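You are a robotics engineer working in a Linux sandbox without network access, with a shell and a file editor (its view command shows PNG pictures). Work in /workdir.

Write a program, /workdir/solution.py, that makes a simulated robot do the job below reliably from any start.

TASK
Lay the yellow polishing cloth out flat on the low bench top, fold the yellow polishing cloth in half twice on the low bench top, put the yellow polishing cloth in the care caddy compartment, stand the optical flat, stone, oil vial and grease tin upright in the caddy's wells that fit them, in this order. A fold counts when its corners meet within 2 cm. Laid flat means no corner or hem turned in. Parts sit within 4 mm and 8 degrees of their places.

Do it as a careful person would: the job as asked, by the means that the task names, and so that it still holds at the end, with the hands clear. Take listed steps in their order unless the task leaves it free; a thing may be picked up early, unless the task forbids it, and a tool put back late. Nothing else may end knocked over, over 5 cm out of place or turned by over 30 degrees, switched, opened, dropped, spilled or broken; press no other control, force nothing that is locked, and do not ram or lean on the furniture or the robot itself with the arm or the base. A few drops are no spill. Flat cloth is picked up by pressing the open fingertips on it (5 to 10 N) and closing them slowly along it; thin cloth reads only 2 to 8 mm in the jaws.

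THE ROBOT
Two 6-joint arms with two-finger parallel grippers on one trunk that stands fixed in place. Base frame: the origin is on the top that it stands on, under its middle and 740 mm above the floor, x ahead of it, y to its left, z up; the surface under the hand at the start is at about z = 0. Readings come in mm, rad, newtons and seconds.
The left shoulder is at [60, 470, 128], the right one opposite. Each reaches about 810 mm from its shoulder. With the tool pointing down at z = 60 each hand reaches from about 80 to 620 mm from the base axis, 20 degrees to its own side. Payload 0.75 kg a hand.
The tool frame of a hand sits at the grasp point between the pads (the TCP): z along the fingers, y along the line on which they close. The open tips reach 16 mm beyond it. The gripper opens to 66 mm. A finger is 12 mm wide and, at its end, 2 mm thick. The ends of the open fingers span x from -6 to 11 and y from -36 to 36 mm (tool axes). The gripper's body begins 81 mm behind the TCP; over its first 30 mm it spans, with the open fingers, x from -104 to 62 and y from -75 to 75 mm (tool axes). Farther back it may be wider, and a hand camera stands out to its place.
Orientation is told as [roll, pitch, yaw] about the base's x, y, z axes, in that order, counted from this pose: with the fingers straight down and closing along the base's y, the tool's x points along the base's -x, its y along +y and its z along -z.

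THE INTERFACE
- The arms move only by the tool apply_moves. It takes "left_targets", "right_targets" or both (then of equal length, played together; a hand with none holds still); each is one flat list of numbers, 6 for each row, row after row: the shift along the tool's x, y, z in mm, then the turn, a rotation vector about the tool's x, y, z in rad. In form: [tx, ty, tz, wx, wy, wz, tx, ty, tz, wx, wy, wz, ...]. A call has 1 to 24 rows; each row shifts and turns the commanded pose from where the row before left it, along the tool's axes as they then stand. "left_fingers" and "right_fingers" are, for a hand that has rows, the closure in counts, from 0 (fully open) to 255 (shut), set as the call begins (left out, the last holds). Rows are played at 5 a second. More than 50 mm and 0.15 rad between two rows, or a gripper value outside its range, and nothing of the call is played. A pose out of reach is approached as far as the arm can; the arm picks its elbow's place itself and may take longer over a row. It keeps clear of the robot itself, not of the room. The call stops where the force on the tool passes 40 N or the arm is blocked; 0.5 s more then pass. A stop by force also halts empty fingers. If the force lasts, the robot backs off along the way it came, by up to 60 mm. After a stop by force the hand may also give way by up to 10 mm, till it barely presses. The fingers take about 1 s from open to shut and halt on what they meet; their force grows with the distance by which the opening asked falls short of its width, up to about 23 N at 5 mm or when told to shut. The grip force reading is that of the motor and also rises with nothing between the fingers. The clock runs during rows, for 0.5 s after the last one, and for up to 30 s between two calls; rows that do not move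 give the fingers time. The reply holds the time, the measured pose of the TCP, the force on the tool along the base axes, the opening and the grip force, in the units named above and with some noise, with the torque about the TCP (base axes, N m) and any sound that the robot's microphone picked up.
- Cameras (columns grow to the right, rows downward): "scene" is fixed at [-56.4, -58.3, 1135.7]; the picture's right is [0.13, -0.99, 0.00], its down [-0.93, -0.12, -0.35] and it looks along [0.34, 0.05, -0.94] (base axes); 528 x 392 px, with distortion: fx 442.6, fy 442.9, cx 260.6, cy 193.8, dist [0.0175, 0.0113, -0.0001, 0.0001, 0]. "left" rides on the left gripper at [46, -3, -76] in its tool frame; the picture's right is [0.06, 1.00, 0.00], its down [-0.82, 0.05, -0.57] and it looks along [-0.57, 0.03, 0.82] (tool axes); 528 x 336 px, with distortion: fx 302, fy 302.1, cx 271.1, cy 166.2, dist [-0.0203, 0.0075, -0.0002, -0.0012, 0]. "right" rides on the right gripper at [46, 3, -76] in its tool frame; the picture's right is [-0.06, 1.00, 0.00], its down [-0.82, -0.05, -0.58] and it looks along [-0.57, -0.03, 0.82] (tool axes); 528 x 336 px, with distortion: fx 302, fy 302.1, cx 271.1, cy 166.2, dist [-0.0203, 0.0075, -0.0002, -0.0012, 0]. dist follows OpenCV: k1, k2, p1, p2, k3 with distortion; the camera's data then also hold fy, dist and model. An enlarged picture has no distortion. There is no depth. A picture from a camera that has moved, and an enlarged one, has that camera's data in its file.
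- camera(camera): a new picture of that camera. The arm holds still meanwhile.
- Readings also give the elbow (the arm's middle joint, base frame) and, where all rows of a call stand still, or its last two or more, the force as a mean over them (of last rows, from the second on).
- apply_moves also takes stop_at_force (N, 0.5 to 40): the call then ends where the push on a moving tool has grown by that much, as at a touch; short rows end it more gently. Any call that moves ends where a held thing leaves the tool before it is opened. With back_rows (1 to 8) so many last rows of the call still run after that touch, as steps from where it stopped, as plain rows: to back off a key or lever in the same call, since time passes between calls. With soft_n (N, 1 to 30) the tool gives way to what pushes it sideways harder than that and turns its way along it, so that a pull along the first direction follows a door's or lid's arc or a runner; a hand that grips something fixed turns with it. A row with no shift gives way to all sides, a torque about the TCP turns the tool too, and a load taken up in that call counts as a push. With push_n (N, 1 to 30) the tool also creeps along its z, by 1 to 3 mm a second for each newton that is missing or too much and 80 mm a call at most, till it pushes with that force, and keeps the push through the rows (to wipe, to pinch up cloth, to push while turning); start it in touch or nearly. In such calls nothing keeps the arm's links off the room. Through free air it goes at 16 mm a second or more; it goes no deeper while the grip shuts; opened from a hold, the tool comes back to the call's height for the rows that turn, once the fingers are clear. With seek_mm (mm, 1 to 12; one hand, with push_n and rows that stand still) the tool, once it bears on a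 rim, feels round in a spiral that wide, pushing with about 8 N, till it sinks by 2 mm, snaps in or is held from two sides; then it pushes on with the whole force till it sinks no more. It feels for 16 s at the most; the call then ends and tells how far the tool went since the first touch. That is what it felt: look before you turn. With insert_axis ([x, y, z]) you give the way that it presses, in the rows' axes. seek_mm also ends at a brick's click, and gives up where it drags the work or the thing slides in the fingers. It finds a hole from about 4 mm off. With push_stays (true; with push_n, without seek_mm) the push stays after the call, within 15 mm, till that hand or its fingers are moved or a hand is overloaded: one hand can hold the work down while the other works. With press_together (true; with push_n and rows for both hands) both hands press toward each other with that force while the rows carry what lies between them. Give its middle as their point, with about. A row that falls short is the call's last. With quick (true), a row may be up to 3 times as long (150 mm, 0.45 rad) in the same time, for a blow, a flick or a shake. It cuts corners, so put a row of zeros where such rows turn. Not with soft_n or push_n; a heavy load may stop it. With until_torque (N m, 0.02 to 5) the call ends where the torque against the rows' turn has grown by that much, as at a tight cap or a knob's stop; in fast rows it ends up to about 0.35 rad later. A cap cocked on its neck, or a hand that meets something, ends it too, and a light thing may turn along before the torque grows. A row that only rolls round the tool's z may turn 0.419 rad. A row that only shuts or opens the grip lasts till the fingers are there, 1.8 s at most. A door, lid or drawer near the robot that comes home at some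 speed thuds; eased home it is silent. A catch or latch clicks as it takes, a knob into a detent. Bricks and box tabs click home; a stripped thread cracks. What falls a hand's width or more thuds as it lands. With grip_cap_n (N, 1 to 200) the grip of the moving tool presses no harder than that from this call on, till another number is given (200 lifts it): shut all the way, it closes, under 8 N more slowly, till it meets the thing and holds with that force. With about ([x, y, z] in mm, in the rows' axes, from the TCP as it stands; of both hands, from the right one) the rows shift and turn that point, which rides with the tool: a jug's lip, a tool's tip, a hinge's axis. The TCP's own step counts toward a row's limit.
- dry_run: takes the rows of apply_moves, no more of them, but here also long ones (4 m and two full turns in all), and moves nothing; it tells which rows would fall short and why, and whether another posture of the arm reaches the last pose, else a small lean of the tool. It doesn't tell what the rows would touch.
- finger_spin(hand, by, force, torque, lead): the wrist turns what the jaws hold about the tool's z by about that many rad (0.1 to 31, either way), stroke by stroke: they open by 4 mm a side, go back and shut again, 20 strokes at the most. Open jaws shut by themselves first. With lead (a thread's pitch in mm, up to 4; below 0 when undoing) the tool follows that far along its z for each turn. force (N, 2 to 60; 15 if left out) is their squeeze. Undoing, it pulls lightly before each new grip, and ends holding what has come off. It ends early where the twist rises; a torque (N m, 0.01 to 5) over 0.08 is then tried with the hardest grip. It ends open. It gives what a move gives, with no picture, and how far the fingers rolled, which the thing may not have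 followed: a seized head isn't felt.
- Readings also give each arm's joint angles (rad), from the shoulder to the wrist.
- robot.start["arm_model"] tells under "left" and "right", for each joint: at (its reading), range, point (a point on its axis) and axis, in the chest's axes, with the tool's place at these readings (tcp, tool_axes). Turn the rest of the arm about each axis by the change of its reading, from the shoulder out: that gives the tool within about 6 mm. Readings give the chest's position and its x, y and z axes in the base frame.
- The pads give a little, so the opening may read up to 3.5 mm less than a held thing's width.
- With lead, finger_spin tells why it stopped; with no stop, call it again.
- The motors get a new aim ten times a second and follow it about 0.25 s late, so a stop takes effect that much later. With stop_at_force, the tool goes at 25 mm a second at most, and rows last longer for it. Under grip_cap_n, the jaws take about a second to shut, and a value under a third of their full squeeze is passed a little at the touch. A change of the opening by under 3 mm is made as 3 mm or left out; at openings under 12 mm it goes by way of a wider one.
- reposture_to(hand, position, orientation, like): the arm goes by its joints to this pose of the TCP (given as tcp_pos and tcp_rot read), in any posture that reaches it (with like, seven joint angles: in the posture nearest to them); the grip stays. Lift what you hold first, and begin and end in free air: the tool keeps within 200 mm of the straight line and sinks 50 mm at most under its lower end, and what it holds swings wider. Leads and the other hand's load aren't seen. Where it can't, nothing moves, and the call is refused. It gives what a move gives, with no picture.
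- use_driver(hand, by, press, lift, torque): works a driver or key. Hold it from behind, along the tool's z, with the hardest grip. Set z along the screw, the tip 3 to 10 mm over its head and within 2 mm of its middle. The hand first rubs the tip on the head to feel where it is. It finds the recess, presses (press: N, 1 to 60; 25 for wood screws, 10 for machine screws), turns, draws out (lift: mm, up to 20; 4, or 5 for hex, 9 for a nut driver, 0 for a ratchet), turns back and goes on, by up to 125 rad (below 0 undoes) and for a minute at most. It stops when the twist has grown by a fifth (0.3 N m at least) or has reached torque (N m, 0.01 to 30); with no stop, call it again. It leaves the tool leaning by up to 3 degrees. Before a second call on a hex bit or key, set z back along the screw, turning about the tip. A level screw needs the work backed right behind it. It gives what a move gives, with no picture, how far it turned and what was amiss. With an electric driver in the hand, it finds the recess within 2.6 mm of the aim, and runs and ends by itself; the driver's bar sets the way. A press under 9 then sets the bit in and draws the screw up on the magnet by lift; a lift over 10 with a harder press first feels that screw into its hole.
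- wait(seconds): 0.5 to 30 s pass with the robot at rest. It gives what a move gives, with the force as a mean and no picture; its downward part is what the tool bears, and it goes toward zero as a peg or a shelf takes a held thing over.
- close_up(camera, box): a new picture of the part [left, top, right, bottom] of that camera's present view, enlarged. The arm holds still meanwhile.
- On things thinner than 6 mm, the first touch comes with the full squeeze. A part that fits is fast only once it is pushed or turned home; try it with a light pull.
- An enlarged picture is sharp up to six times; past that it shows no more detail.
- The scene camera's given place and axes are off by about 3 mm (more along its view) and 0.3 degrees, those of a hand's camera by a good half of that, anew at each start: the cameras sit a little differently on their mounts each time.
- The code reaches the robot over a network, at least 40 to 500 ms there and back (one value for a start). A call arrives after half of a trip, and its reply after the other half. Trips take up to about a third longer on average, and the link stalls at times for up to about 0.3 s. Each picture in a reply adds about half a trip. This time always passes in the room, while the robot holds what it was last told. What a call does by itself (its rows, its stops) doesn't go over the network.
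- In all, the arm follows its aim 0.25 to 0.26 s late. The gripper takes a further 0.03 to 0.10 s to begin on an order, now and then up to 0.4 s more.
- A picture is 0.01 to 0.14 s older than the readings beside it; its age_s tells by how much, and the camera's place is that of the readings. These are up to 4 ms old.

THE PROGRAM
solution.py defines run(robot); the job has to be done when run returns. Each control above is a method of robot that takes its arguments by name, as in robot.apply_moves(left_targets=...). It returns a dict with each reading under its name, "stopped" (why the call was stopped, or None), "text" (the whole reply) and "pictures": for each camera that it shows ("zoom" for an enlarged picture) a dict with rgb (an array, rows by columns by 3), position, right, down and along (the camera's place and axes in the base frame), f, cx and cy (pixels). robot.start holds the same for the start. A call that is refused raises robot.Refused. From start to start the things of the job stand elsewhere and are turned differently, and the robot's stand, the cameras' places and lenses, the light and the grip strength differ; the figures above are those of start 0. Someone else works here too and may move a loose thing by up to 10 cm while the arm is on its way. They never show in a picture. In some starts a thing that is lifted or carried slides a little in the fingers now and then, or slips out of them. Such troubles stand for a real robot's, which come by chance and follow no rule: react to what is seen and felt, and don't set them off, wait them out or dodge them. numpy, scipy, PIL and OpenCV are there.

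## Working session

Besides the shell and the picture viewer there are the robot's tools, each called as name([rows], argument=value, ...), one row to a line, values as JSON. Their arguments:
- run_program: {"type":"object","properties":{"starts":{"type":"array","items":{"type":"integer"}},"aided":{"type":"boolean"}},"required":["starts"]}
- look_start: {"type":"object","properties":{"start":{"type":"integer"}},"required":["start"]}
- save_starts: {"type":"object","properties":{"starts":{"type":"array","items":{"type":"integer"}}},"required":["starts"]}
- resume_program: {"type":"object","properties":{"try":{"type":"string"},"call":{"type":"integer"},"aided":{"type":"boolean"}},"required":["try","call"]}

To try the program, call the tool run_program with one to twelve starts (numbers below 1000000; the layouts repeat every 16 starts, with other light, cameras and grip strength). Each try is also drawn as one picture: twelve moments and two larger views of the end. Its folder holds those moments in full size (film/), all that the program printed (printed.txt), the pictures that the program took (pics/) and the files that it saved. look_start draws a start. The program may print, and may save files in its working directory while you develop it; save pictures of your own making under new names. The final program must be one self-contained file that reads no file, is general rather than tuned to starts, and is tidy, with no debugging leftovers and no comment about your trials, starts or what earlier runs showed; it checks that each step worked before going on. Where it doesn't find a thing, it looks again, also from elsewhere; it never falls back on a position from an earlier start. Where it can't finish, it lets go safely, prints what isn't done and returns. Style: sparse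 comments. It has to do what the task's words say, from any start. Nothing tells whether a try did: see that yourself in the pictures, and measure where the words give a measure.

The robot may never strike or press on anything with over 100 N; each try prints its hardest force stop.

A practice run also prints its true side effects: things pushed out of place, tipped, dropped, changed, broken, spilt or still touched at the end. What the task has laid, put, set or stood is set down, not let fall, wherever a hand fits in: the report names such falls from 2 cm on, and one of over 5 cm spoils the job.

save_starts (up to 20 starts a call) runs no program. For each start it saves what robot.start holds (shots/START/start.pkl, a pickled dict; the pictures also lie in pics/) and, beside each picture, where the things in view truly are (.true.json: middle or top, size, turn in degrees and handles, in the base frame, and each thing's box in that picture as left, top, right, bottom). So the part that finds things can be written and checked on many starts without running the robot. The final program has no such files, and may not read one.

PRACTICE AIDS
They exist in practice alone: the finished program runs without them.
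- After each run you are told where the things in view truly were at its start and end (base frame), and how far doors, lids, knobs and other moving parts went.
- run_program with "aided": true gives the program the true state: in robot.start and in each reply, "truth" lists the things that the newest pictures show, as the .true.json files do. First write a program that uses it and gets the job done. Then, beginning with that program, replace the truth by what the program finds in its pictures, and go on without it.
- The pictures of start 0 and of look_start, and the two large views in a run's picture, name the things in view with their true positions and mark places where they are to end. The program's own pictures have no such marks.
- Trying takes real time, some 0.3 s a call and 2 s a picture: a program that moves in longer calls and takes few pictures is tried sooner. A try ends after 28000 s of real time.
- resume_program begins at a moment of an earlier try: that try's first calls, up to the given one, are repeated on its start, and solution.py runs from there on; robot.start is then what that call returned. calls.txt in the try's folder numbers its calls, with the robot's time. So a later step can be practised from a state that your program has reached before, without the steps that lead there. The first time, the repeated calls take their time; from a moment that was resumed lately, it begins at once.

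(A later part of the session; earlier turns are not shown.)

```bash
cd /workdir; cat src/20_see.py src/30_job.py
```

```text
# ---------------------------------------------------------------- finding things

BENCH = Grid((0, -760), (720, 640), 4.0)
CADDY_HALF = vec(115, 150)
CADDY_TOP, CADDY_FLOOR = 22.0, 5.0
TRAY_MID, TRAY_HALF = vec(0, -35), 108.4
WELLS = {"flat": (vec(-84.1, 112), 23.3), "stone": (vec(-21.3, 112), vec(10.5, 26.5)),
         "vial": (vec(30.5, 112), 15.3), "tin": (vec(88.4, 112), 19.3)}


def white_of(view):
    """The bench top's colour in this picture."""
    top = BENCH.warp(view, view.rgb)[20:140, 70:320].reshape(-1, 3).astype(float)
    top = top[top.min(1) > 40]
    top = top[np.ptp(top, axis=1) < 0.3 * top.mean(1)]
    if len(top) < 30:
        return np.full(3, 200.0)
    return np.median(top[top.mean(1) >= np.percentile(top.mean(1), 40)], axis=0)


def colours(view):
    """Masks of the colours that the things have."""
    hue, sat, val = cv2.split(cv2.cvtColor((view.rgb / view.white).astype(np.float32), cv2.COLOR_RGB2HSV))
    band = lambda lo, hi: (hue - lo) % 360 < hi - lo
    return {"yellow": band(35, 66) & (sat > 0.42) & (val > 0.16),
            "wood": band(12, 35) & (sat > 0.3) & (sat < 0.7) & (val > 0.42),
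            "green": band(95, 175) & (sat > 0.18) & (val > 0.12)}


def rectangle(mid, half):
    return np.asarray(mid, float) + np.array([[-1, -1], [1, -1], [1, 1], [-1, 1]]) * half


def circle(mid, radius, count=32):
    a = np.linspace(0, 2 * math.pi, count, endpoint=False)
    return np.asarray(mid, float) + radius * np.c_[np.cos(a), np.sin(a)]


def level(P, z=0.0):
    P = np.asarray(P, float)
    return np.concatenate([P[..., :2], np.full(P.shape[:-1] + (1,), z)], -1)


def flat_pose(x, y, yaw, z=0.0):
    return pose(vec(x, y, z), turn([0, 0, yaw]))


def yaw_of(T):
    return bearing(T[:3, 0])


def along_outline(polygon, spacing=6.0, skip=3.0):
    """Points on a counter-clockwise polygon's sides, and the sides' outward normals."""
    points, normals = [], []
    for a, b in zip(polygon, np.roll(polygon, -1, 0)):
        d, length = unit(b - a), norm(b - a)
        marks = np.linspace(skip, length - skip, max(2, int(length / spacing))) if length > 3 * skip else [length / 2]
        points += [a + d * s for s in marks]
        normals += [(d[1], -d[0])] * len(marks)
    return np.array(points), np.array(normals)


def best_match(layers, reach, yaws):
    """The level pose at which painted patterns fit top views best; layers are (top view, paint(grid, pose))."""
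    n = math.ceil(reach / BENCH.cell)
    patch = Grid(-np.full(2, n * BENCH.cell), np.full(2, (n + 0.5) * BENCH.cell), BENCH.cell)
    best = (-np.inf, None)
    for yaw in yaws:
        T = flat_pose(0, 0, yaw)
        score = sum(cv2.filter2D(top, -1, paint(patch, T).astype(np.float32), borderType=cv2.BORDER_CONSTANT)
                    for top, paint in layers)
        _, most, _, cell = cv2.minMaxLoc(score)
        if most > best[0]:
            best = (most, flat_pose(*BENCH.to_world(cell), yaw))
    return best[0] * BENCH.cell ** 2, best[1]


def edge_offsets(view, uv, normals, reach, darker=False):
    """How far (px) along each normal the strongest edge lies, and how strong it is."""
    steps = np.arange(-reach - 1, reach + 1.01, 0.5)
    path = (uv[:, None] + normals[:, None] * steps[:, None]).astype(np.float32)
    profile = np.sqrt(cv2.remap(view.rgb.astype(np.float32, copy=False), path[..., 0], path[..., 1], cv2.INTER_LINEAR))
    slope = ndimage.gaussian_filter1d(profile, 1.6, axis=1, order=1)
    strength = (np.maximum(-slope.sum(2), 0) / 1.7 if darker else np.linalg.norm(slope, axis=2))[:, 1:-1]
    steps = steps[1:-1]
    i = np.argmax(strength * np.exp(-0.5 * (steps / reach) ** 2), axis=1).clip(1, len(steps) - 2)
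    a, b, c = (strength[np.arange(len(i)), i + k] for k in (-1, 0, 1))
    inside = ((path > 1) & (path < [view.w - 2, view.h - 2])).all((1, 2))
    peak = (b >= a) & (b >= c) & inside
    return steps[i] + 0.25 * ((a - c) / np.minimum(a - 2 * b + c, -1e-6)).clip(-2, 2), b * peak


def fit_edges(views, edges, x, spread, reaches, darker=False):
    """Moves the parameters x till edges(x, view) -> (points, tangents, shifts by x) lie on the pictures' edges.

    Returns them with the share of points that found their edge."""
    start, x, share = np.array(x, float), np.array(x, float), 0.0
    for reach in reaches:
        rows, misses, total = [], [], 0
        for view in views:
            P, N, shift = edges(x, view)
            uv = view.project(P)
            keep = view.shows(uv) & ((P - view.eye) @ view.T[:3, 2] > 20)
            if keep.sum() < 4:
                continue
            P, N, shift, uv = P[keep], N[keep], shift[keep], uv[keep]
            tangent = view.project(P + N) - uv
            n = tangent[:, ::-1] * [1, -1] / np.linalg.norm(tangent, axis=1, keepdims=True).clip(1e-6)
            scale = np.median(view.K[0, 0] / ((P - view.eye) @ view.T[:3, 2]))
            offset, strength = edge_offsets(view, uv, n, max(2.0, reach * scale), darker)
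            slopes = np.stack([((view.project(P + 0.01 * shift[:, k]) - uv) * n).sum(1) / 0.01
                               for k in range(len(x))], 1)
            good = strength > 0.12
            rows.append(slopes[good] / scale)
            misses.append(offset[good] / scale)
            total += len(P)
        if not rows or sum(map(len, misses)) < 8:
            return x, 0.0
        A, y, step = np.vstack(rows), np.concatenate(misses), np.zeros(len(x))
        for _ in range(6):
            w = 4 / (1 + ((y - A @ step) / max(0.4, reach / 4)) ** 2)
            step = np.linalg.solve(A.T @ (A * w[:, None]) + np.diag(1 / np.square(spread)),
                                   A.T @ (w * y) + (start - x) / np.square(spread))
        x += step
        share = (abs(y - A @ step) < 0.8).sum() / total
    return x, share


def well_outline(name):
    mid, size = WELLS[name]
    return rectangle(mid, size) if name == "stone" else circle(mid, size, 40)


def paint_caddy(grid, T, wood):
    place = lambda polygon: apply(T, level(polygon))
    holes = grid.fill(place(rectangle(TRAY_MID, TRAY_HALF)))
    for name in WELLS:
        grid.fill(place(well_outline(name)), holes)
    top = grid.fill(place(rectangle((0, 0), CADDY_HALF))) * (1.0 - holes)
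    return 3 * top - holes if wood else holes - top


def guess_caddy(view):
    masks = colours(view)
    layers = [(BENCH.warp(view, masks[c].astype(np.float32), CADDY_TOP), lambda g, T, w=c == "wood": paint_caddy(g, T, w))
              for c in ("wood", "green")]
    score, T = best_match(layers, 195, np.radians(np.arange(0, 360, 4)))
    return T if score > 20000 else None


def fit_rims(views, T, outlines, reaches, spread=(10, 10, 0.1)):
    """Fits the caddy's pose to the rims of these hollows."""
    P, N = (np.vstack(a) for a in zip(*(along_outline(o, 4.0, 2.0) for o in outlines)))
    P, D = level(P, CADDY_TOP), np.cross(UP, level(N))

    def edges(x, view):
        M = flat_pose(*x)
        Q = apply(M, P)
        return Q, D @ M[:3, :3].T, np.stack([Q * 0 + (1, 0, 0), Q * 0 + (0, 1, 0), np.cross(UP, Q - M[:3, 3])], 1)

    x, share = fit_edges(views, edges, [*T[:2, 3], yaw_of(T)], spread, reaches, darker=True)
    return flat_pose(*x), share


def fit_caddy(views, T, reaches=(9, 6, 3, 2, 1.5)):
    return fit_rims(views, T, [rectangle(TRAY_MID, TRAY_HALF)] + [well_outline(n) for n in WELLS], reaches)


class Outline:
    """The cloth's outline on the bench."""

    def __init__(self, view, z=2.0):
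        self.view, self.grid = view, Grid((-40, -760), (740, 640), 1.0)
        yellow = self.grid.warp(view, colours(view)["yellow"].astype(np.float32), z) > 0.5
        mask = cv2.morphologyEx(yellow.astype(np.uint8), cv2.MORPH_CLOSE, disc(2))
        contours = cv2.findContours(mask, cv2.RETR_EXTERNAL, cv2.CHAIN_APPROX_NONE)[0]
        contour = max(contours, key=cv2.contourArea, default=None)
        self.area = 0.0 if contour is None else cv2.contourArea(contour)
        if self.area < 500:
            return
        self.mask = cv2.drawContours(np.zeros_like(mask), [contour], 0, 1, -1)
        P = ndimage.gaussian_filter1d(self.grid.to_world(contour[:, 0]), 1.0, axis=0, mode="wrap")
        P = np.vstack([P, P[:1]])[::1 if cv2.contourArea(P.astype(np.float32), True) > 0 else -1]
        run = np.r_[0, np.cumsum(np.linalg.norm(np.diff(P, axis=0), axis=1))]
        self.points = np.c_[tuple(np.interp(np.arange(0, run[-1]), run, P[:, k]) for k in (0, 1))]
        self.mid = self.grid.to_world(np.argwhere(self.mask).mean(0)[::-1])

    def covers(self, P):
        return self.grid.sample(self.mask, P) > 0.5

    def angles(self, near, far):
        """The inner angle at each point, between the stretches from near to far mm on either side."""
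        a, b = (np.roll(self.points, k * far, 0) - np.roll(self.points, k * near, 0) for k in (-1, 1))
        return (np.arctan2(b[:, 1], b[:, 0]) - np.arctan2(a[:, 1], a[:, 0])) % (2 * math.pi), a, b

    def lying_flat(self):
        """Where the outline casts no shade, as a hem on the bench does not and a fold does."""
        along = np.roll(self.points, -4, 0) - np.roll(self.points, 4, 0)
        out = along[:, ::-1] * [1, -1] / np.linalg.norm(along, axis=1, keepdims=True).clip(1e-6)
        grey = (self.grid.warp(self.view, self.view.rgb) / self.view.white).mean(2).astype(np.float32)
        near = np.median([self.grid.sample(grey, self.points + out * d) for d in (4, 5, 6, 7)], axis=0)
        gap = cv2.distanceTransform(1 - self.mask, cv2.DIST_L2, 3)
        bare = ((gap > 16) & (gap < 50) & (grey > 0.7)).astype(np.float32)
        bench = cv2.blur(grey * bare, (81, 81)) / (cv2.blur(bare, (81, 81)) + 1e-6)
        shade = 1 - near / self.grid.sample(bench, self.points).clip(0.5)
        return np.clip((0.14 - ndimage.median_filter(shade, 15, mode="wrap")) / 0.08, 0, 1)

    def hem(self, i, way, flat):
        """The stretch of outline that runs straight and flat from point i."""
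        order = (i + way * np.arange(min(len(self.points) // 2, 335))) % len(self.points)
        P, flat, end = self.points[order], flat[order], 30
        for k in range(30, len(P), 3):
            d = unit(P[k] - P[0])
            if abs((P[:k] - P[0]) @ [d[1], -d[0]]).max() > 5.0 + 0.025 * k:
                break
            if flat[:k].mean() > 0.6 and (flat[k - 20:k].mean() > 0.5 or k > 270):
                end = k
        return P[:end]

    def tips(self):
        """The outline's convex corners, with how much (0 to 1) each looks like one of the cloth's own."""
        close, wide = self.angles(0, 9)[0], self.angles(0, 24)[0]
        sides, a, _ = self.angles(5, 30)
        bend, flat, found = close + wide, self.lying_flat(), []
        for i in np.flatnonzero((bend == ndimage.minimum_filter1d(bend, 41, mode="wrap")) & (wide < 2.5)):
            lying = [flat[(i + way * np.arange(4, 34)) % len(flat)].mean() for way in (1, -1)]
            doubt = 2.5 * abs(sides[i] - math.pi / 2) + 3.3 * max(close[i], 1.5) - 0.9 * min(lying) - 2.1 * max(lying)
            own = 1 / (1 + math.exp(doubt - 5.5))
            found.append({"at": self.points[i], "angle": sides[i], "own": own,
                          "inward": turn([0, 0, sides[i] / 2])[:2, :2] @ unit(a[i]),
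                          "hems": {way: self.hem(i, way, flat) for way in (1, -1)}})
        return found

    def quadrangle(self):
        """The corners where the outline's four sides meet, and how far the cloth stays away from each."""
        box = cv2.boxPoints(cv2.minAreaRect(self.points.astype(np.float32))).astype(float)
        lines = []
        for a, b in zip(box, np.roll(box, -1, 0)):
            d, length = unit(b - a), norm(b - a)
            s, off = (self.points - a) @ d, abs((self.points - a) @ [d[1], -d[0]])
            side = self.points[(s > 0.15 * length) & (s < 0.85 * length) & (off < 30)]
            line = cv2.fitLine(side.astype(np.float32), cv2.DIST_HUBER, 1.0, 0.01, 0.001).ravel() if len(side) > 20 else (*d, *a)
            lines.append(np.cross([line[2], line[3], 1.0], [line[2] + line[0], line[3] + line[1], 1.0]))
        meet = np.cross(np.roll(lines, 1, 0), lines)
        corners = meet[:, :2] / np.where(abs(meet[:, 2:]) > 0.1, meet[:, 2:], 0.1)
        return corners, np.linalg.norm(self.points - corners[:, None], axis=2).min(1)

    def hold_near(self, tip, toward, span):
        """Where fingers span mm apart, closing across the direction toward, find cloth near this tip."""
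        side, offsets = vec(-toward[1], toward[0]), np.arange(-90.0, 91.0)
        for inset in range(20, 80, 2):
            line = tip + inset * toward + offsets[:, None] * side
            room = ndimage.minimum_filter1d(self.covers(line).astype(np.uint8), int(span) + 4) > 0
            room &= abs(offsets) < span / 2
            if room.any():
                return line[room][np.argmin(abs(offsets[room]))]
        return tip + 40 * toward


def low_rays(view, near):
    """Rays to the lowest tips of the hanging cloth, the lowest first; near is a point about under it."""
    mask = cv2.morphologyEx(colours(view)["yellow"].astype(np.uint8), cv2.MORPH_OPEN, np.ones((2, 2), np.uint8))
    contours = cv2.findContours(mask, cv2.RETR_EXTERNAL, cv2.CHAIN_APPROX_NONE)[0]
    uv = max(contours, key=cv2.contourArea, default=np.zeros((0, 1, 2)))[:, 0].astype(float)
    if len(uv) < 120:
        return []
    rays, ahead = view.rays(ndimage.gaussian_filter1d(uv, 1.5, axis=0, mode="wrap")), unit(at(near - view.eye, 0))
    P = view.eye + rays * ((near - view.eye) @ ahead / (rays @ ahead))[:, None]
    z = P[:, 2]
    low = np.flatnonzero((z == ndimage.minimum_filter1d(z, 41, mode="wrap")) & (z < z.min() + 45))
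    return [(view.eye, P[i]) for i in low[np.argsort(z[low])]]


def crossing(a, b):
    """Where two rays, each given by two points, pass closest, and by how much they miss."""
    u, v = unit(a[1] - a[0]), unit(b[1] - b[0])
    s, t = np.linalg.lstsq(np.c_[u, -v], b[0] - a[0], rcond=None)[0]
    p, q = a[0] + s * u, b[0] + t * v
    return (p + q) / 2, norm(p - q)


# ---------------------------------------------------------------- the bench and the caddy

MAP = Grid((-80, -800), (720, 640), 2.0)
BODY = np.array([[x, y, z] for x in np.linspace(-104, 62, 7) for y in np.linspace(-75, 75, 7) for z in (-81, -111)])

SURVEY = {"left": [(400, 170, -0.2, (0, 0)), (260, 60, -1.6, (0.1, -0.3)), (200, 120, -0.4, (-0.2, 0.1)),
                   (420, 150, -2.2, (0, 0)), (330, 230, -1.0, (0, 0)), (300, 40, 0.5, (0, -0.2))],
          "right": [(190, -110, 1.6, (0, 0)), (270, 50, 0.3, (0.1, 0.4)), (290, -30, 2.2, (0.3, 0.1)),
                    (400, -90, 1.2, (0, 0)), (300, -380, -0.4, (0, 0)), (330, 0, 1.0, (0.2, 0.3))]}


def hand_points(T, opening):
    """Points on the fingers and the gripper's body."""
    depth = np.array([0, 8, 16, 28, 45, 70.0])
    fingers = [[x + 0.12 * d * np.sign(x), s * (opening / 2 + t * (2 + 0.42 * d)), FINGER_END[2] - d]
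               for d in depth for x in (-6, 11) for s in (-1, 1) for t in (0, 1)]
    return apply(T, fingers), apply(T, BODY)


def clearance(heights, T, opening, most=20.0):
    """About how far the fingers and the gripper's body stay from the things on a height map."""
    P = np.vstack(hand_points(T, opening))
    for gap in np.arange(0.0, most, 3.0):
        cells = MAP.to_cell(P[:, None, :2] + circle((0, 0), gap, 8)).round().astype(int)
        tops = heights[cells[..., 1].clip(0, MAP.shape[0] - 1), cells[..., 0].clip(0, MAP.shape[1] - 1)]
        if ((tops > 0) & (tops + gap > P[:, 2:])).any():
            return gap - 1.5
    return most


def hands_apart(A, B):
    """The gap between the bodies of two grippers."""
    gaps = []
    for D in (inv(A) @ B, inv(B) @ A):
        P = apply(D, BODY)
        gaps.append(np.linalg.norm(P - np.clip(P, (-104, -75, -200), (62, 75, -81)), axis=1).min())
    return min(gaps)


def ease(arm, poses):
    """How comfortably the arm takes all these poses; below 0 it may not."""
    margin = min(arm.margin(T) for T in poses)
    return min(margin, 0.05 + 0.2 * margin, 0.11)


class Bench:
    def __init__(self, rig):
        self.rig = rig
        self.caddy, self.board, self.parts = None, None, {}

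    def overview(self):
        self.rig.park()
        self.rig.scene = self.rig.picture("scene")
        return self.rig.scene

    def calibrate(self):
        """Maps the bench's grain, and learns from it how each arm's readings err."""
        rig = self.rig
        rig.white = self.overview().white
        rig.speckles = Speckles(rig.tiles((60, -470), (620, 540)), Grid((0, -560), (680, 600)))
        for hand in HANDS:
            sighted, fixes = False, 0
            for x, y, yaw, lean in SURVEY[hand]:
                rig.travel({hand: pose(vec(x, y, 130), pointing_down(yaw, lean))}, fingers={hand: FULL_OPEN})
                sighted = sighted or rig.sight_fingers(hand)
                fixes += rig.look(hand).fixed
                log(hand, sighted, fixes, rig.mount_error[hand])
                if fixes >= 3 and sighted:
                    break
            if not fixes:
                raise Failed("the %s hand's camera finds no bearings on the bench" % hand)
            rig.park(hand)

    def find_caddy(self):
        rig = self.rig
        guess = guess_caddy(self.overview())
        if guess is not None:
            T, share = fit_caddy([rig.zoom(apply(guess, level(rectangle((0, 0), CADDY_HALF + 15), CADDY_TOP)))], guess)
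            log("caddy", T[:2, 3], math.degrees(yaw_of(T)), share)
            if share > 0.35:
                self.caddy = T
                return T
        raise Failed("the caddy is not to be seen")

    def heights(self, without=None):
        """A map of how high things stand on the bench."""
        things = [(circle((0, 0), 55), 900.0)]
        for arm in self.rig.arm.values():
            things += [(circle(arm.shoulder[:2], 122), 20.0), (circle(arm.shoulder[:2], 80), 190.0)]
        for T, half, top in ((self.board, BOARD_HALF[:2], 2 * BOARD_HALF[2]), (self.caddy, CADDY_HALF, CADDY_TOP)):
            if T is not None:
                things.append((apply(T, level(rectangle((0, 0), half))), top))
        for name, T in self.parts.items():
            if name != without:
                P = apply(T, hull_of(name))
                things.append((cv2.convexHull(P[:, :2].astype(np.float32))[:, 0], P[:, 2].max()))
        return np.max([MAP.fill(polygon) * np.float32(top) for polygon, top in things], axis=0)

    def room(self, without=None):
        """A map of how far each place is from things, and from the end of the work area."""
        P = MAP.points()
        free = (self.heights(without) == 0) & (P[..., 0] < 590) & (P[..., 1] < 530)
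        return cv2.distanceTransform(free.astype(np.uint8), cv2.DIST_L2, 5) * MAP.cell

    def spot(self, name, views):
        """Roughly places a part from the one picture that shows it best."""
        P = BENCH.points()
        allowed = (P[..., 0] < 680) & (P[..., 1] < 600) & (np.linalg.norm(P, axis=2) > 70)
        for arm in self.rig.arm.values():
            allowed &= np.linalg.norm(P - arm.shoulder[:2], axis=2) > 120
        for spot, view in spots_of(name, views, allowed):
            T, quality = fit_part(name, [view], spot)
            log("  spot", name, T[:3, 3], round(quality, 2))
            if quality > 0.55:
                self.parts[name] = T
                return spot, view
        return None

    def survey(self):
        """Finds the board and the parts about it."""
        guess = guess_board(self.overview())
        mid = vec(260, 340) if guess is None else guess[:2, 3]
        views = self.rig.tiles(mid - (160, 220), mid + (160, 200))
        self.board = None if guess is None else fit_board(views, guess)[0]
        for name in PARTS:
            self.spot(name, views)

    def hitches(self):
        """Stretches of wall that the fingers can grip, as (middle, outward bearing, thickness) in the caddy's frame."""
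        wall = CADDY_HALF[0] - TRAY_HALF
        for s in np.arange(-84.0, 85.0, 12.0):
            yield vec(s, wall / 2 - CADDY_HALF[1]), -math.pi / 2, wall
            for side in (-1, 1):
                yield vec(side * (CADDY_HALF[0] - wall / 2), TRAY_MID[1] + s), math.pi / 2 * (1 - side), wall
        for mid, size in WELLS.values():
            rim = mid[1] + np.max(size)
            yield vec(mid[0], (rim + CADDY_HALF[1]) / 2), math.pi / 2, CADDY_HALF[1] - rim

    def plan_tow(self, start, goal):
        way, best = unit(goal[:2, 3] - start[:2, 3]), (-np.inf,)
        for mid, outward, wall in self.hitches():
            pull = unit(start[:2, :2] @ mid) @ way
            if abs(pull) < 0.9:
                continue
            for hand, side, lean in ((h, s, k) for h in HANDS for s in (-1, 1) for k in np.arange(-0.6, 0.61, 0.15)):
                grip = tip_pose(at(mid, CADDY_TOP - 10), leaning(outward + side * math.pi / 2, lean))
                poses = [start @ grip, shifted(start @ grip, 50 * UP), goal @ grip, shifted(goal @ grip, 50 * UP)]
                comfort = ease(self.rig.arm[hand], poses)
                score = 5 * comfort - math.acos(abs(pull)) + 0.3 * (pull > 0) - 0.2 * abs(lean)
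                if comfort > 0 and score > best[0]:
                    best = (score, hand, grip, wall)
        return best[1:]

    def slide_caddy(self, goal, within=12.0):
        rig = self.rig
        for _ in range(5):
            start = self.caddy
            if norm(goal[:2, 3] - start[:2, 3]) < within:
                return
            for share in (1.0, 0.75, 0.5, 0.25):
                end = between(start, goal, share)
                plan = self.plan_tow(start, end)
                if plan:
                    break
            else:
                break
            hand, grip, wall = plan
            opening = wall + 16
            rig.travel({hand: shifted(start @ grip, 55 * UP)}, fingers={hand: FULL_OPEN})
            view = rig.look(hand)
            seen, share = fit_caddy([view], start, (5, 3, 2))
            log("tow", hand, grip[:3, 3], seen[:2, 3] - start[:2, 3], share)
            if share > 0.3 and norm(seen[:2, 3] - start[:2, 3]) < 8:
                T = start @ grip
                rig.lower({hand: T}, (30, 17, 0), fingers={hand: opening})
                rig.grip({hand: 0}, 3)
                log("  grip", rig.width(hand), wall, rig.where(hand)[:3, 3] - T[:3, 3])
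                if abs(rig.width(hand) - wall) < 5:
                    stop = rig.follow({hand: [end @ grip]}, 16)
                    log("  towed", stop, rig.where(hand)[:3, 3] - (end @ grip)[:3, 3], rig.force(hand), rig.width(hand))
                    rig.follow({hand: [end @ grip]}, 16)
                rig.grip({hand: opening}, 3)
                rig.follow({hand: [shifted(rig.where(hand), 50 * UP)]}, 20)
            self.find_caddy()
        if norm(goal[:2, 3] - self.caddy[:2, 3]) > 3 * within:
            raise Failed("the caddy could not be slid")
```

```bash
cd /workdir; cat src/40_cloth.py; cat exp/e46.py
```

```text
# ---------------------------------------------------------------- the cloth

SIDE = 313.0
PINCH = 48.0
INSET = 14.0
FOLD_X = 234.0
HANG = vec(340, 0, 580)
LAY = [(-25, 335), (-25, 282), (95, 238), (245, 75), (325, 22), (317, 4)]
DRAW = [(60, 350), (0, 300), (90, 262), (220, 200), (320, 100), (395, 14)]
# The second fold swings one end of the strip about its middle: bearing and rise in degrees, and slack.
ROLL = [(10, 6, 2), (25, 10, 5), (45, 13, 8), (67, 15, 8), (90, 18, 8), (105, 22, 7), (120, 27, 5), (135, 31, 3),
        (150, 32, 1), (163, 31, 0), (170, 22, 0), (176, 12, 0), (180, 0, 0)]


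def sides_of(corners):
    return np.linalg.norm(corners - np.roll(corners, -1, 0), axis=1)


class Hold:
    """A place on a hem: u runs along the hem toward the other hold, v into the cloth."""

    def __init__(self, place, u, inside, skip=0.0):
        self.u, self.v = u, vec(-u[1], u[0]) * inside
        self.place = place + skip * u

    def spot(self, outline, slant, margin):
        """Where to pinch a ridge that runs at this angle to the hem, with both fingers on the cloth."""
        c, s, half = abs(math.cos(slant)), abs(math.sin(slant)), PINCH / 2
        margin += 16 * s * c
        first = (self.place + self.u * (margin + max(INSET, half * s + 6 * c + 3))
                 + self.v * (margin + max(INSET, half * c + 6 * s + 3)))
        across = heading(bearing(self.u) + slant + math.pi / 2)[:2]
        for along, inward in sorted(itertools.product(range(0, 50, 4), (0, 3, 6)), key=lambda d: d[0] + 3 * d[1]):
            spot = first + along * self.u + inward * self.v
            if outline.covers(spot + np.outer((-1, 0, 1), across * (half + 2))).all():
                return spot
        return None


class Cloth:
    def __init__(self, bench):
        self.bench, self.rig = bench, bench.rig
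        self.outline, self.random = None, np.random.default_rng(0)
        taken = (bench.heights() > 0) & (MAP.points()[..., 0] > 150) & (MAP.points()[..., 1] > 60)
        taken &= MAP.fill(apply(bench.caddy, level(rectangle((0, 0), CADDY_HALF + 5)))) == 0
        self.limit = float(np.clip(MAP.points()[taken][:, 1].min(initial=230), 85, 230))
        self.y, self.margin, self.way, self.drawn = min(self.limit - 195, -45), 0.0, 1, 0

    def look(self, z=2.0):
        rough = Outline(self.bench.overview())
        if rough.area < 5000:
            raise Failed("the cloth is not to be seen")
        self.outline = Outline(self.rig.zoom(np.vstack([level(rough.points + d, h) for d in (-35, 35) for h in (0, 10)])), z)
        return self.outline

    def pinch(self, goals, opening=PINCH, push=7, heights=(20, 8)):
        rig = self.rig
        rig.travel({h: shifted(T, 50 * UP) for h, T in goals.items()}, 140, fingers={h: opening for h in goals})
        # Pressing makes the soft arm creep away from its shoulder.
        rig.lower({h: shifted(T, 2.5 * unit(at(rig.arm[h].shoulder - T[:3, 3], 0))) for h, T in goals.items()}, heights)
        rig.play({h: [None] * 7 for h in goals}, push_n=push)
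        rig.grip({h: 0 for h in goals}, 6, push_n=push)
        log("  pinch", [(h, tip_of(rig.where(h)) - tip_of(T), rig.width(h)) for h, T in goals.items()])
        self.ease_off(goals)
        self.margin = 0.0 if self.holds(goals) else (self.margin + 4) % 16
        return self.holds(goals)

    def ease_off(self, hands):
        """Lifts the hands off the bench, into which they are still aimed after a push."""
        rig = self.rig
        for _ in range(2):
            if min(tip_of(rig.where(h))[2] for h in hands) < 8:
                rig.follow({h: [self.nudged(h, 26 * UP)] for h in hands}, 13)

    def nudged(self, hand, by):
        T = self.rig.where(hand)
        return stretch_to(self.rig.arm[hand], tip_of(T) + by, T[:3, :3], 588)

    def holds(self, hands):
        return all(self.rig.width(h) > 0.7 for h in hands)

    def let_go(self, hands, opening=36, away=(0, 0, 0)):
        self.rig.grip({h: opening for h in hands}, 3)
        self.rig.follow({h: [self.nudged(h, z * UP + np.multiply(away, z / 70)) for z in (25, 70)] for h in hands}, 20)

    def put_down(self, hands):
        """Lowers whatever the hands still hold onto the free bench, and lets go."""
        rig = self.rig
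        holding = [h for h in hands if self.holds([h])]
        for h in hands:
            if h not in holding:
                rig.grip({h: 36}, 2)
                rig.follow({h: [self.nudged(h, vec(0, 40 * np.sign(rig.arm[h].shoulder[1]), 60))]}, 25)
                rig.park(h)
        if len(holding) == 1 and tip_of(rig.where(holding[0]))[2] > 100:
            self.trail(holding[0])
        elif holding:
            floor = ndimage.maximum_filter(self.bench.heights(), 41)
            tips = {h: tip_of(rig.where(h)) for h in holding}
            rig.follow({h: [self.nudged(h, UP * min(0, MAP.sample(floor, [p])[0] + 25 - p[2]))] for h, p in tips.items()}, 25)
            self.let_go(holding)

    def hanging(self, hand, tip):
        arm = self.rig.arm[hand]
        return stretch_to(arm, tip, pointing_down(bearing(tip - arm.shoulder)))

    def trail(self, hand):
        """Lays the cloth that hangs from one hand on the middle of the bench."""
        rig = self.rig
        z = max(tip_of(rig.where(hand))[2], 300)
        rig.follow({hand: [self.nudged(hand, 40 * UP)]}, 25)
        rig.travel({hand: self.hanging(hand, vec(450, self.y, min(z, 420)))}, min(z, 420), 30)
        rig.follow({hand: [self.hanging(hand, vec(x, self.y, z)) for x, z in ((390, 200), (280, 30))]}, 25)
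        self.let_go([hand])

    # ------------------------------------------------------------ bringing the corners out

    def lift_way(self, hand, T):
        """Poses that lift the cloth clear of the bench and let it hang over the middle."""
        arm, start = self.rig.arm[hand], tip_of(T)
        twist, out = wrap(bearing(-T[:3, 0]) - bearing(start - arm.shoulder)), at(start - arm.shoulder, 0)
        top = at(arm.shoulder + unit(out) * np.clip(norm(out), 330, 540), 520)
        stations = np.array([[*at(start, 40), twist], [*at(start, 200), 0.6 * twist], [*top, 0], [*HANG, 0]])
        marks = [a + (b - a) * s for a, b in zip(stations, stations[1:]) for s in (0, 0.25, 0.5, 0.75)] + [stations[-1]]
        return [stretch_to(arm, m[:3], pointing_down(bearing(m[:3] - arm.shoulder) + m[3])) for m in marks]

    def lift(self, tips):
        """Hangs the cloth from one hand, taking it near a tip of its outline."""
        heights, options = self.bench.heights(), []
        for tip in tips:
            spot = self.outline.hold_near(tip["at"], tip["inward"], PINCH + 32 + self.margin)
            worth = tip["own"] - tip["angle"] + 1.5 * self.random.random()
            for hand, off, flip, lean in itertools.product(HANDS, (-0.6, 0, 0.6), (0, math.pi), np.arange(-0.6, 0.61, 0.2)):
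                arm, T = self.rig.arm[hand], tip_pose(at(spot, 0), leaning(bearing(tip["inward"]) + off + flip, lean))
                comfort = ease(arm, [T, shifted(T, 50 * UP)])
                if comfort > 0 and clearance(heights, T, PINCH) > 8:
                    options.append((worth + 4 * comfort - abs(lean) - 0.4 * abs(off) - 0.15 * abs(arm.inverse(T)[0][5]), hand, T))
        for _, hand, T in sorted(options, key=lambda option: -option[0])[:30]:
            way = self.lift_way(hand, T)
            if ease(self.rig.arm[hand], way) > 0:
                log(" lift", hand, tip_of(T))
                if self.pinch({hand: T}) and not self.rig.follow({hand: way}, 30) and self.holds([hand]):
                    return hand
                return self.put_down([hand])
        raise Failed("the cloth is out of reach")

    def catch(self, hand):
        """Takes the hanging cloth's lowest tip, which is one of its corners."""
        rig, inward = self.rig, -np.sign(self.rig.arm[hand].shoulder[1])
        near, rays = at(HANG, 270), []
        for place, yaw, back in ((70, 78, 190), (118, 112, 160)):
            T = tip_pose(near - back * heading(inward * math.radians(place)), leaning(inward * math.radians(yaw), 1.0))
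            T = stretch_to(rig.arm[hand], tip_of(T), T[:3, :3], 590)
            rig.travel({hand: T}, 100, fingers={hand: FULL_OPEN})
            view = rig.look(hand, learn=False)
            rays.append(low_rays(view, near))
            dbg_low(view, rays[-1])
            near = at(near, np.clip(rays[-1][0][1][2], 160, 380)) if rays[-1] else near
        tips = [(p[2] + 2 * miss, p - UP * miss / 2) for p, miss in itertools.starmap(crossing, itertools.product(*rays))
                if miss < 50 and norm((p - HANG)[:2]) < 150]
        log("  catch", [crossing(*r) for r in itertools.product(*rays)])
        if not tips:
            return False
        tip = min(tips, key=lambda t: t[0])[1]
        for yaw in inward * np.radians((105, 95, 115, 85, 125)):
            way = [tip_pose(tip + 17 * UP + s * heading(yaw), leaning(yaw, 1.45)) for s in (-100, -60, -30, 20)]
            if ease(rig.arm[hand], way) > 0:
                for T, step in zip(way, (30, 20, 16, 16)):
                    rig.follow({hand: [T]}, step)
                dbg_low(rig.look(hand, learn=False), [(0, tip)])
                rig.grip({hand: 0}, 6)
                log("  caught", rig.width(hand), tip_of(rig.where(hand)) - tip)
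                return self.holds([hand])
        return False

    def draw_out(self):
        """Lays the cloth, which hangs between the hands, on the bench with its flaps trailing."""
        rig = self.rig
        gap = norm(tip_of(rig.where("left")) - tip_of(rig.where("right"))) - 12
        y, ways, self.way = min(self.y, self.limit - 55 - gap / 2), {}, -self.way
        for hand, side in zip(HANDS, (1, -1)):
            arm, now = rig.arm[hand], rig.where(hand)
            way = [stretch_to(arm, vec(360 + self.way * (s - 230), y + side * gap / 2, z), pointing_down(-side * 1.2))
                   for s, z in DRAW]
            ways[hand] = [rig.within_reach(hand, between(now, way[0], s)) for s in (0.25, 0.5, 0.75)] + way
        log("  draw", self.way, gap, y, [round(ease(rig.arm[h], ways[h]), 2) for h in HANDS])
        if rig.follow(ways, 22):
            return self.put_down(HANDS)
        self.let_go(HANDS)

    def hand_over(self, giver):
        rig, taker, ways = self.rig, other(giver), {}
        for hand in HANDS:
            arm = rig.arm[hand]
            goal = self.hanging(hand, HANG + (0, 95 * np.sign(arm.shoulder[1]), -30))
            ways[hand] = [rig.within_reach(hand, between(rig.where(hand), goal, s)) for s in np.linspace(0.2, 1, 5)]
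        rig.follow(ways, 25)
        rig.grip({giver: FULL_OPEN}, 4)
        rig.follow({giver: [ways[giver][-1] @ pose(-90 * UP, np.eye(3))], taker: [ways[taker][-1]]}, 25)
        return taker

    def shake_out(self, tips):
        """Hangs the cloth up, and gets hold of two places on it that lie far apart."""
        rig, hand = self.rig, self.lift(tips)
        for twist in (0.0, 0.6, -0.6, 0.0, 0.5) if hand else ():
            T = self.hanging(hand, HANG)
            rig.follow({hand: [stretch_to(rig.arm[hand], HANG, turn(twist * UP) @ T[:3, :3])]}, 20, 0.08)
            rig.grip({hand: 0}, 4)
            if not self.holds([hand]):
                break
            if self.catch(other(hand)):
                if norm(tip_of(rig.where("left")) - tip_of(rig.where("right"))) > 300:
                    return self.draw_out()
                log("  hand over")
                hand = self.hand_over(hand)
        if hand:
            self.put_down(HANDS)

    # ------------------------------------------------------------ two hands

    def hauls(self, grips, stations, slants=None):
        """Poses of both hands through stations (x, y, z, bearing from right to left, gap), from where they pinch."""
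        tips = [tip_of(grips[h]) for h in HANDS]
        first = vec(*(tips[0] + tips[1])[:2] / 2, 30, bearing(tips[0] - tips[1]), norm(tips[0] - tips[1]))
        stations = [first + (0, 0, 60, 0, 0)] + [vec(*s) for s in stations]
        marks = [(first, 0.0)] + [(a + (b - a) * s, min(1.0, max(0.0, k - 1 + s)))
                                  for k, (a, b) in enumerate(zip([first] + stations, stations)) for s in (0.25, 0.5, 0.75, 1.0)]
        ways = {}
        for hand, side in zip(HANDS, (0.5, -0.5)):
            T, slant = grips[hand], (slants or {}).get(hand, 0.0)
            yaw, lean = bearing(-T[:3, 0]), math.asin(T[2, 0] * -1)
            ways[hand] = [stretch_to(self.rig.arm[hand], m[:3] + side * m[4] * heading(m[3]),
                                     leaning(yaw + m[3] - first[3] + slant * s, lean * (1 - s))) for m, s in marks]
        return ways

    def spread_plan(self, holds, span):
        """Pinches at two holds, and the way on which the cloth is lifted, stretched and drawn out on the bench."""
        heights, best = self.bench.heights(), (-np.inf,)
        for pair in (holds, holds[::-1]):
            line = bearing(pair[0].place - pair[1].place)
            swing = wrap(math.pi / 2 - line)
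            if abs(swing) > 2.0:
                continue
            options = []
            for hand, hold in zip(HANDS, pair):
                arm, found = self.rig.arm[hand], []
                spots = {s: hold.spot(self.outline, s, self.margin) for s in np.radians((0, 30, -30, 60, -60, 90))}
                for slant, flip, lean in itertools.product(spots, (0, math.pi), np.arange(-0.7, 0.71, 0.175)):
                    if spots[slant] is None:
                        continue
                    T = tip_pose(at(spots[slant], 0), leaning(bearing(hold.u) + slant + flip, lean))
                    comfort = ease(arm, [T, shifted(T, 50 * UP)])
                    if comfort > 0 and clearance(heights, T, PINCH) > 8:
                        found.append((4 * comfort - 0.6 * abs(lean) - 0.7 * abs(slant) - 0.08 * abs(arm.inverse(T)[0][5]),
                                      T, (spots[slant] - hold.place) @ hold.u, slant, lean))
                options.append(sorted(found, key=lambda option: -option[0])[:14])
            pairs = sorted(itertools.product(*options), key=lambda p: -p[0][0] - p[1][0])
            for left, right in [p for p in pairs if hands_apart(p[0][1], p[1][1]) > 14][:30]:
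                score = left[0] + right[0] - 0.15 * abs(swing)
                if score <= best[0]:
                    break
                grips = {"left": left[1], "right": right[1]}
                now = tip_of(left[1]) - tip_of(right[1])
                end = bearing(now) + wrap(math.pi / 2 - bearing(now))
                slants = {h: wrap(bearing(now * s) - bearing(hold.u)) for h, hold, s in zip(HANDS, pair, (-1, 1))}
                gap = max(span - left[2] - right[2], norm(now) - 10)
                way = -np.sign(np.cross(at(pair[0].u, 0), at(pair[0].v, 0))[2])
                x = 350 - 205 * way
                ways = self.hauls(grips, [(x + 90 * way, self.y, 240, end, norm(now))]
                                  + [(x + s * way, self.y, z, end, gap) for s, z in LAY], slants)
                if (all(ease(self.rig.arm[h], ways[h]) > 0 for h in HANDS)
                        and min(map(hands_apart, *ways.values())) > 10):
                    best = (score, grips, ways, way)
                    self.info = (np.degrees([left[3], right[3]]), np.array([left[4], right[4]]), way, np.degrees(swing).round())
        return best[1:]

    def spread(self, grips, ways, way):
        rig = self.rig
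        if not self.pinch(grips) or rig.follow({h: w[1:13] for h, w in ways.items()}, 25) or not self.holds(HANDS):
            return self.put_down(HANDS)
        st(rig, "hung")
        if rig.follow({h: w[13:-4] for h, w in ways.items()}, 25):
            return self.put_down(HANDS)
        st(rig, "down")
        rig.follow({h: w[-1:] for h, w in ways.items()}, 8)
        rig.play({h: [None] * 4 for h in HANDS}, push_n=6)
        stroke = {h: [self.nudged(h, (s * way, 0, 0)) for s in (0, 0, 3, 7, 12, 18, 24, 30)] for h in HANDS}
        rig.play(stroke, {h: 58 for h in HANDS}, push_n=6)
        self.ease_off(HANDS)
        self.let_go(HANDS, 58)
        self.drawn = way

    def smooth(self, corners, way):
        """Strokes the hem that was held outward with the shut fingertips, to draw out the pinches' ridge."""
        rig, order = self.rig, corners[np.argsort(way * corners[:, 0])]
        lead, out = order[2:][np.argsort(-order[2:, 1])], at(unit(order[2:].sum(0) - order[:2].sum(0)), 0)
        u = unit(at(lead[1] - lead[0], 0))
        goals = {h: shifted(stretch_to(rig.arm[h], at(p, 0) + 30 * s * u + 28 * out, leaning(bearing(s * u), 0)), -40 * out)
                 for h, p, s in zip(HANDS, lead, (1, -1))}
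        rig.travel({h: shifted(T, 40 * UP) for h, T in goals.items()}, 130, fingers={h: 0 for h in HANDS})
        rig.lower(goals, (18, 7))
        rig.play({h: [None] * 5 for h in HANDS}, push_n=7)
        rig.follow({h: [self.nudged(h, 40 * out)] for h in HANDS}, 8, push_n=7)
        self.ease_off(HANDS)
        self.let_go(HANDS, 0)

    def spreads(self, tips):
        """Pairs of holds on one hem, with the hem's length between them, the most promising first."""
        def hold(tip, way):
            hem = tip["hems"][way]
            return Hold(tip["at"], unit(hem[:70][-1] - hem[0]), way)

        options = []
        for a, way in itertools.product(tips, (1, -1)):
            hem, start = a["hems"][way], hold(a, way)
            length, back = norm(hem[-1] - hem[0]), unit(hem[-70:][0] - hem[-1])
            if length > 190:
                ends = [b for b in tips if norm(b["at"] - hem[-1]) < 25 and norm(b["at"] - a["at"]) > SIDE - 25]
                end = Hold(ends[0]["at"], back, -way) if ends else Hold(hem[-1], back, -way, 8.0)
                worth = length / 100 + 2 * a["own"] + sum(0.5 + 2 * b["own"] for b in ends[:1])
                options.append((worth, [start, end], SIDE if ends else norm(end.place - start.place)))
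            for b in tips:
                gap = b["at"] - a["at"]
                if way > 0 and min(a["own"], b["own"]) > 0.5 and 140 < norm(gap) < SIDE + 12:
                    end = hold(b, -1)
                    facing = min(start.u @ unit(gap), -end.u @ unit(gap))
                    if facing > 0.2:
                        options.append((norm(gap) / 200 + facing + 2 * (a["own"] + b["own"]), [start, end], SIDE))
        options = [(worth + 0.4 * self.random.random(), *rest) for worth, *rest in options]
        return sorted((o for o in options if o[0] > 4.2 - 2.5 * self.outline.area / SIDE ** 2), key=lambda option: -option[0])

    def step(self):
        tips = self.outline.tips()
        for worth, holds, span in self.spreads(tips)[:5]:
            plan = self.spread_plan(holds, span)
            log(" pair", round(worth, 1), holds[0].place, holds[1].place, round(span), bool(plan))
            if plan:
                log("  plan", self.info, self.margin)
                return self.spread(*plan)
        self.shake_out(tips)

    # ------------------------------------------------------------ folding

    def fold(self, corners):
        rig, arm = self.rig, self.rig.arm["right"]
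        order = corners[np.argsort(corners[:, 0])]
        near, far = (level(pair[np.argsort(-pair[:, 1])]) for pair in (order[:2], order[2:]))
        ends = (near + far) / 2 + self.bias * unit((far - near).sum(0))
        u = unit(ends[1] - ends[0])
        grips = {h: tip_pose(p + s * INSET * u, leaning(bearing(-s * u), 0)) for h, p, s in zip(HANDS, ends, (1, -1))}
        gap, y = norm(ends[1] - ends[0]) - 2 * INSET, self.y
        ways = self.hauls(grips, [(ends[:, 0].mean(), y, 170, math.pi / 2, gap)]
                          + [(FOLD_X + x, y, z, math.pi / 2, gap) for x, z in ((175, 170), (175, 150), (50, 40), (0, 13))])
        if (not self.pinch(grips) or rig.follow({h: w[1:13] for h, w in ways.items()}, 16) or st(rig, "hung")
                or rig.follow({h: w[13:] for h, w in ways.items()}, 16) or not self.holds(HANDS)):
            return self.put_down(HANDS)
        st(rig, "laid")
        self.let_go(["left"], away=(-12, 0, 0))
        rig.park("left")
        st(rig, "left")
        dbg_zoom(rig, "strip%d" % rig.calls, (300, y), 200)
        mid = vec(FOLD_X, y + 1, 12)
        radius, way = norm((tip_of(rig.where("right")) - mid)[:2]), []
        for a, rise, slack in ROLL:
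            a, rise = math.radians(a) - math.pi / 2, math.radians(rise)
            tip = mid + (radius - slack) * (math.cos(rise) * heading(a) + math.sin(rise) * UP)
            way.append(stretch_to(arm, tip, leaning(a, 0)))
        if rig.follow({"right": way}, 15):
            return self.put_down(["right"])
        rig.follow({"right": way[-1:]}, 10)
        st(rig, "rolled")
        self.let_go(["right"], 26, away=(-45, 0, 0))

    def stow(self, corners):
        """Tows the folded cloth by its closed corner, low over the caddy's wall and into the compartment."""
        rig, arm, caddy = self.rig, self.rig.arm["right"], self.bench.caddy
        closed = min(self.outline.tips(), key=lambda t: t["at"].sum())["at"]
        d = unit(at(self.outline.mid - closed, 0))
        start, mid = at(closed, 0) + 17 * d, apply(caddy, level(TRAY_MID))
        way = max((caddy[:3, :3] @ heading(a) for a in np.radians((45, 135, 225, 315))), key=lambda w: w @ unit(mid - start))
        yaw, twist = bearing(d), wrap(bearing(-way) - bearing(d))
        back, entry, end = start - 30 * d, mid - 190 * way, mid + 94 * way
        stations = [(at(start - 10 * d, 30), 0, -0.15), (at(back, 65), 0, -0.3)]
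        stations += [(at(back + (entry - back) * s, 65), s, -0.3) for s in (0.25, 0.5, 0.75, 1.0)]
        stations += [(at(end - 60 * way, 65), 1, -0.3), (at(end - 20 * way, 25), 1, -0.15), (at(end, 8), 1, 0)]
        poses = [stretch_to(arm, p, leaning(yaw + twist * s, lean)) for p, s, lean in stations]
        if (not self.pinch({"right": tip_pose(start, leaning(yaw, 0))}, 56, 3, (26, 14, 6))
                or st(rig, "shut") or rig.follow({"right": poses[:2]}, 14) or rig.follow({"right": poses[2:7]}, 19)
                or st(rig, "over") or rig.follow({"right": poses[7:]}, 12)):
            return self.put_down(["right"])
        self.let_go(["right"], 50)
def aside(bench, cloth):
    T = bench.caddy
    top = apply(T, level(rectangle((0, 0), CADDY_HALF)))[:, 1].max() - T[1, 3]
    return flat_pose(np.clip(T[0, 3], 380, 410), min(T[1, 3], cloth.limit - 500 - top), yaw_of(T))

def run(robot):
    rig = Rig(robot); bench = Bench(rig)
    bench.calibrate()
    home = bench.find_caddy()
    bench.survey()
    cloth = Cloth(bench); rng = np.random.default_rng(int(abs(home[0, 3]) * 1000))
    bench.slide_caddy(aside(bench, cloth)); dump_cal(rig)
    dump('bench', (home, bench.caddy, bench.board, bench.parts, cloth.y))
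    k = 0
    while rig.state['time_s'] < 800:
        try:
            sh = cloth.look(); show(cloth, 'c%02d' % k); k += 1
            corners, gaps = sh.quadrangle(); sides = sides_of(corners)
            log('   quad', sides, gaps)
            drawn, cloth.drawn = cloth.drawn, 0
            if sides.min() > 306 and gaps.max() < 8.5 and sides.max() < 325:
                cloth.bias = rng.uniform(-5, 3); log(' fold bias', round(cloth.bias, 1))
                cloth.fold(corners)
                sh = cloth.look(4); show(cloth, 'f%02d' % k)
            elif drawn and sides.min() > 275 and sides.max() < 325 and gaps.max() < 12:
                log(' smooth'); cloth.smooth(corners, drawn)
            else:
                cloth.step()
        except Failed as e:
            log('FAILED', e); print('FAILED', e)
            try: cloth.put_down(HANDS)
            except Failed: return
```

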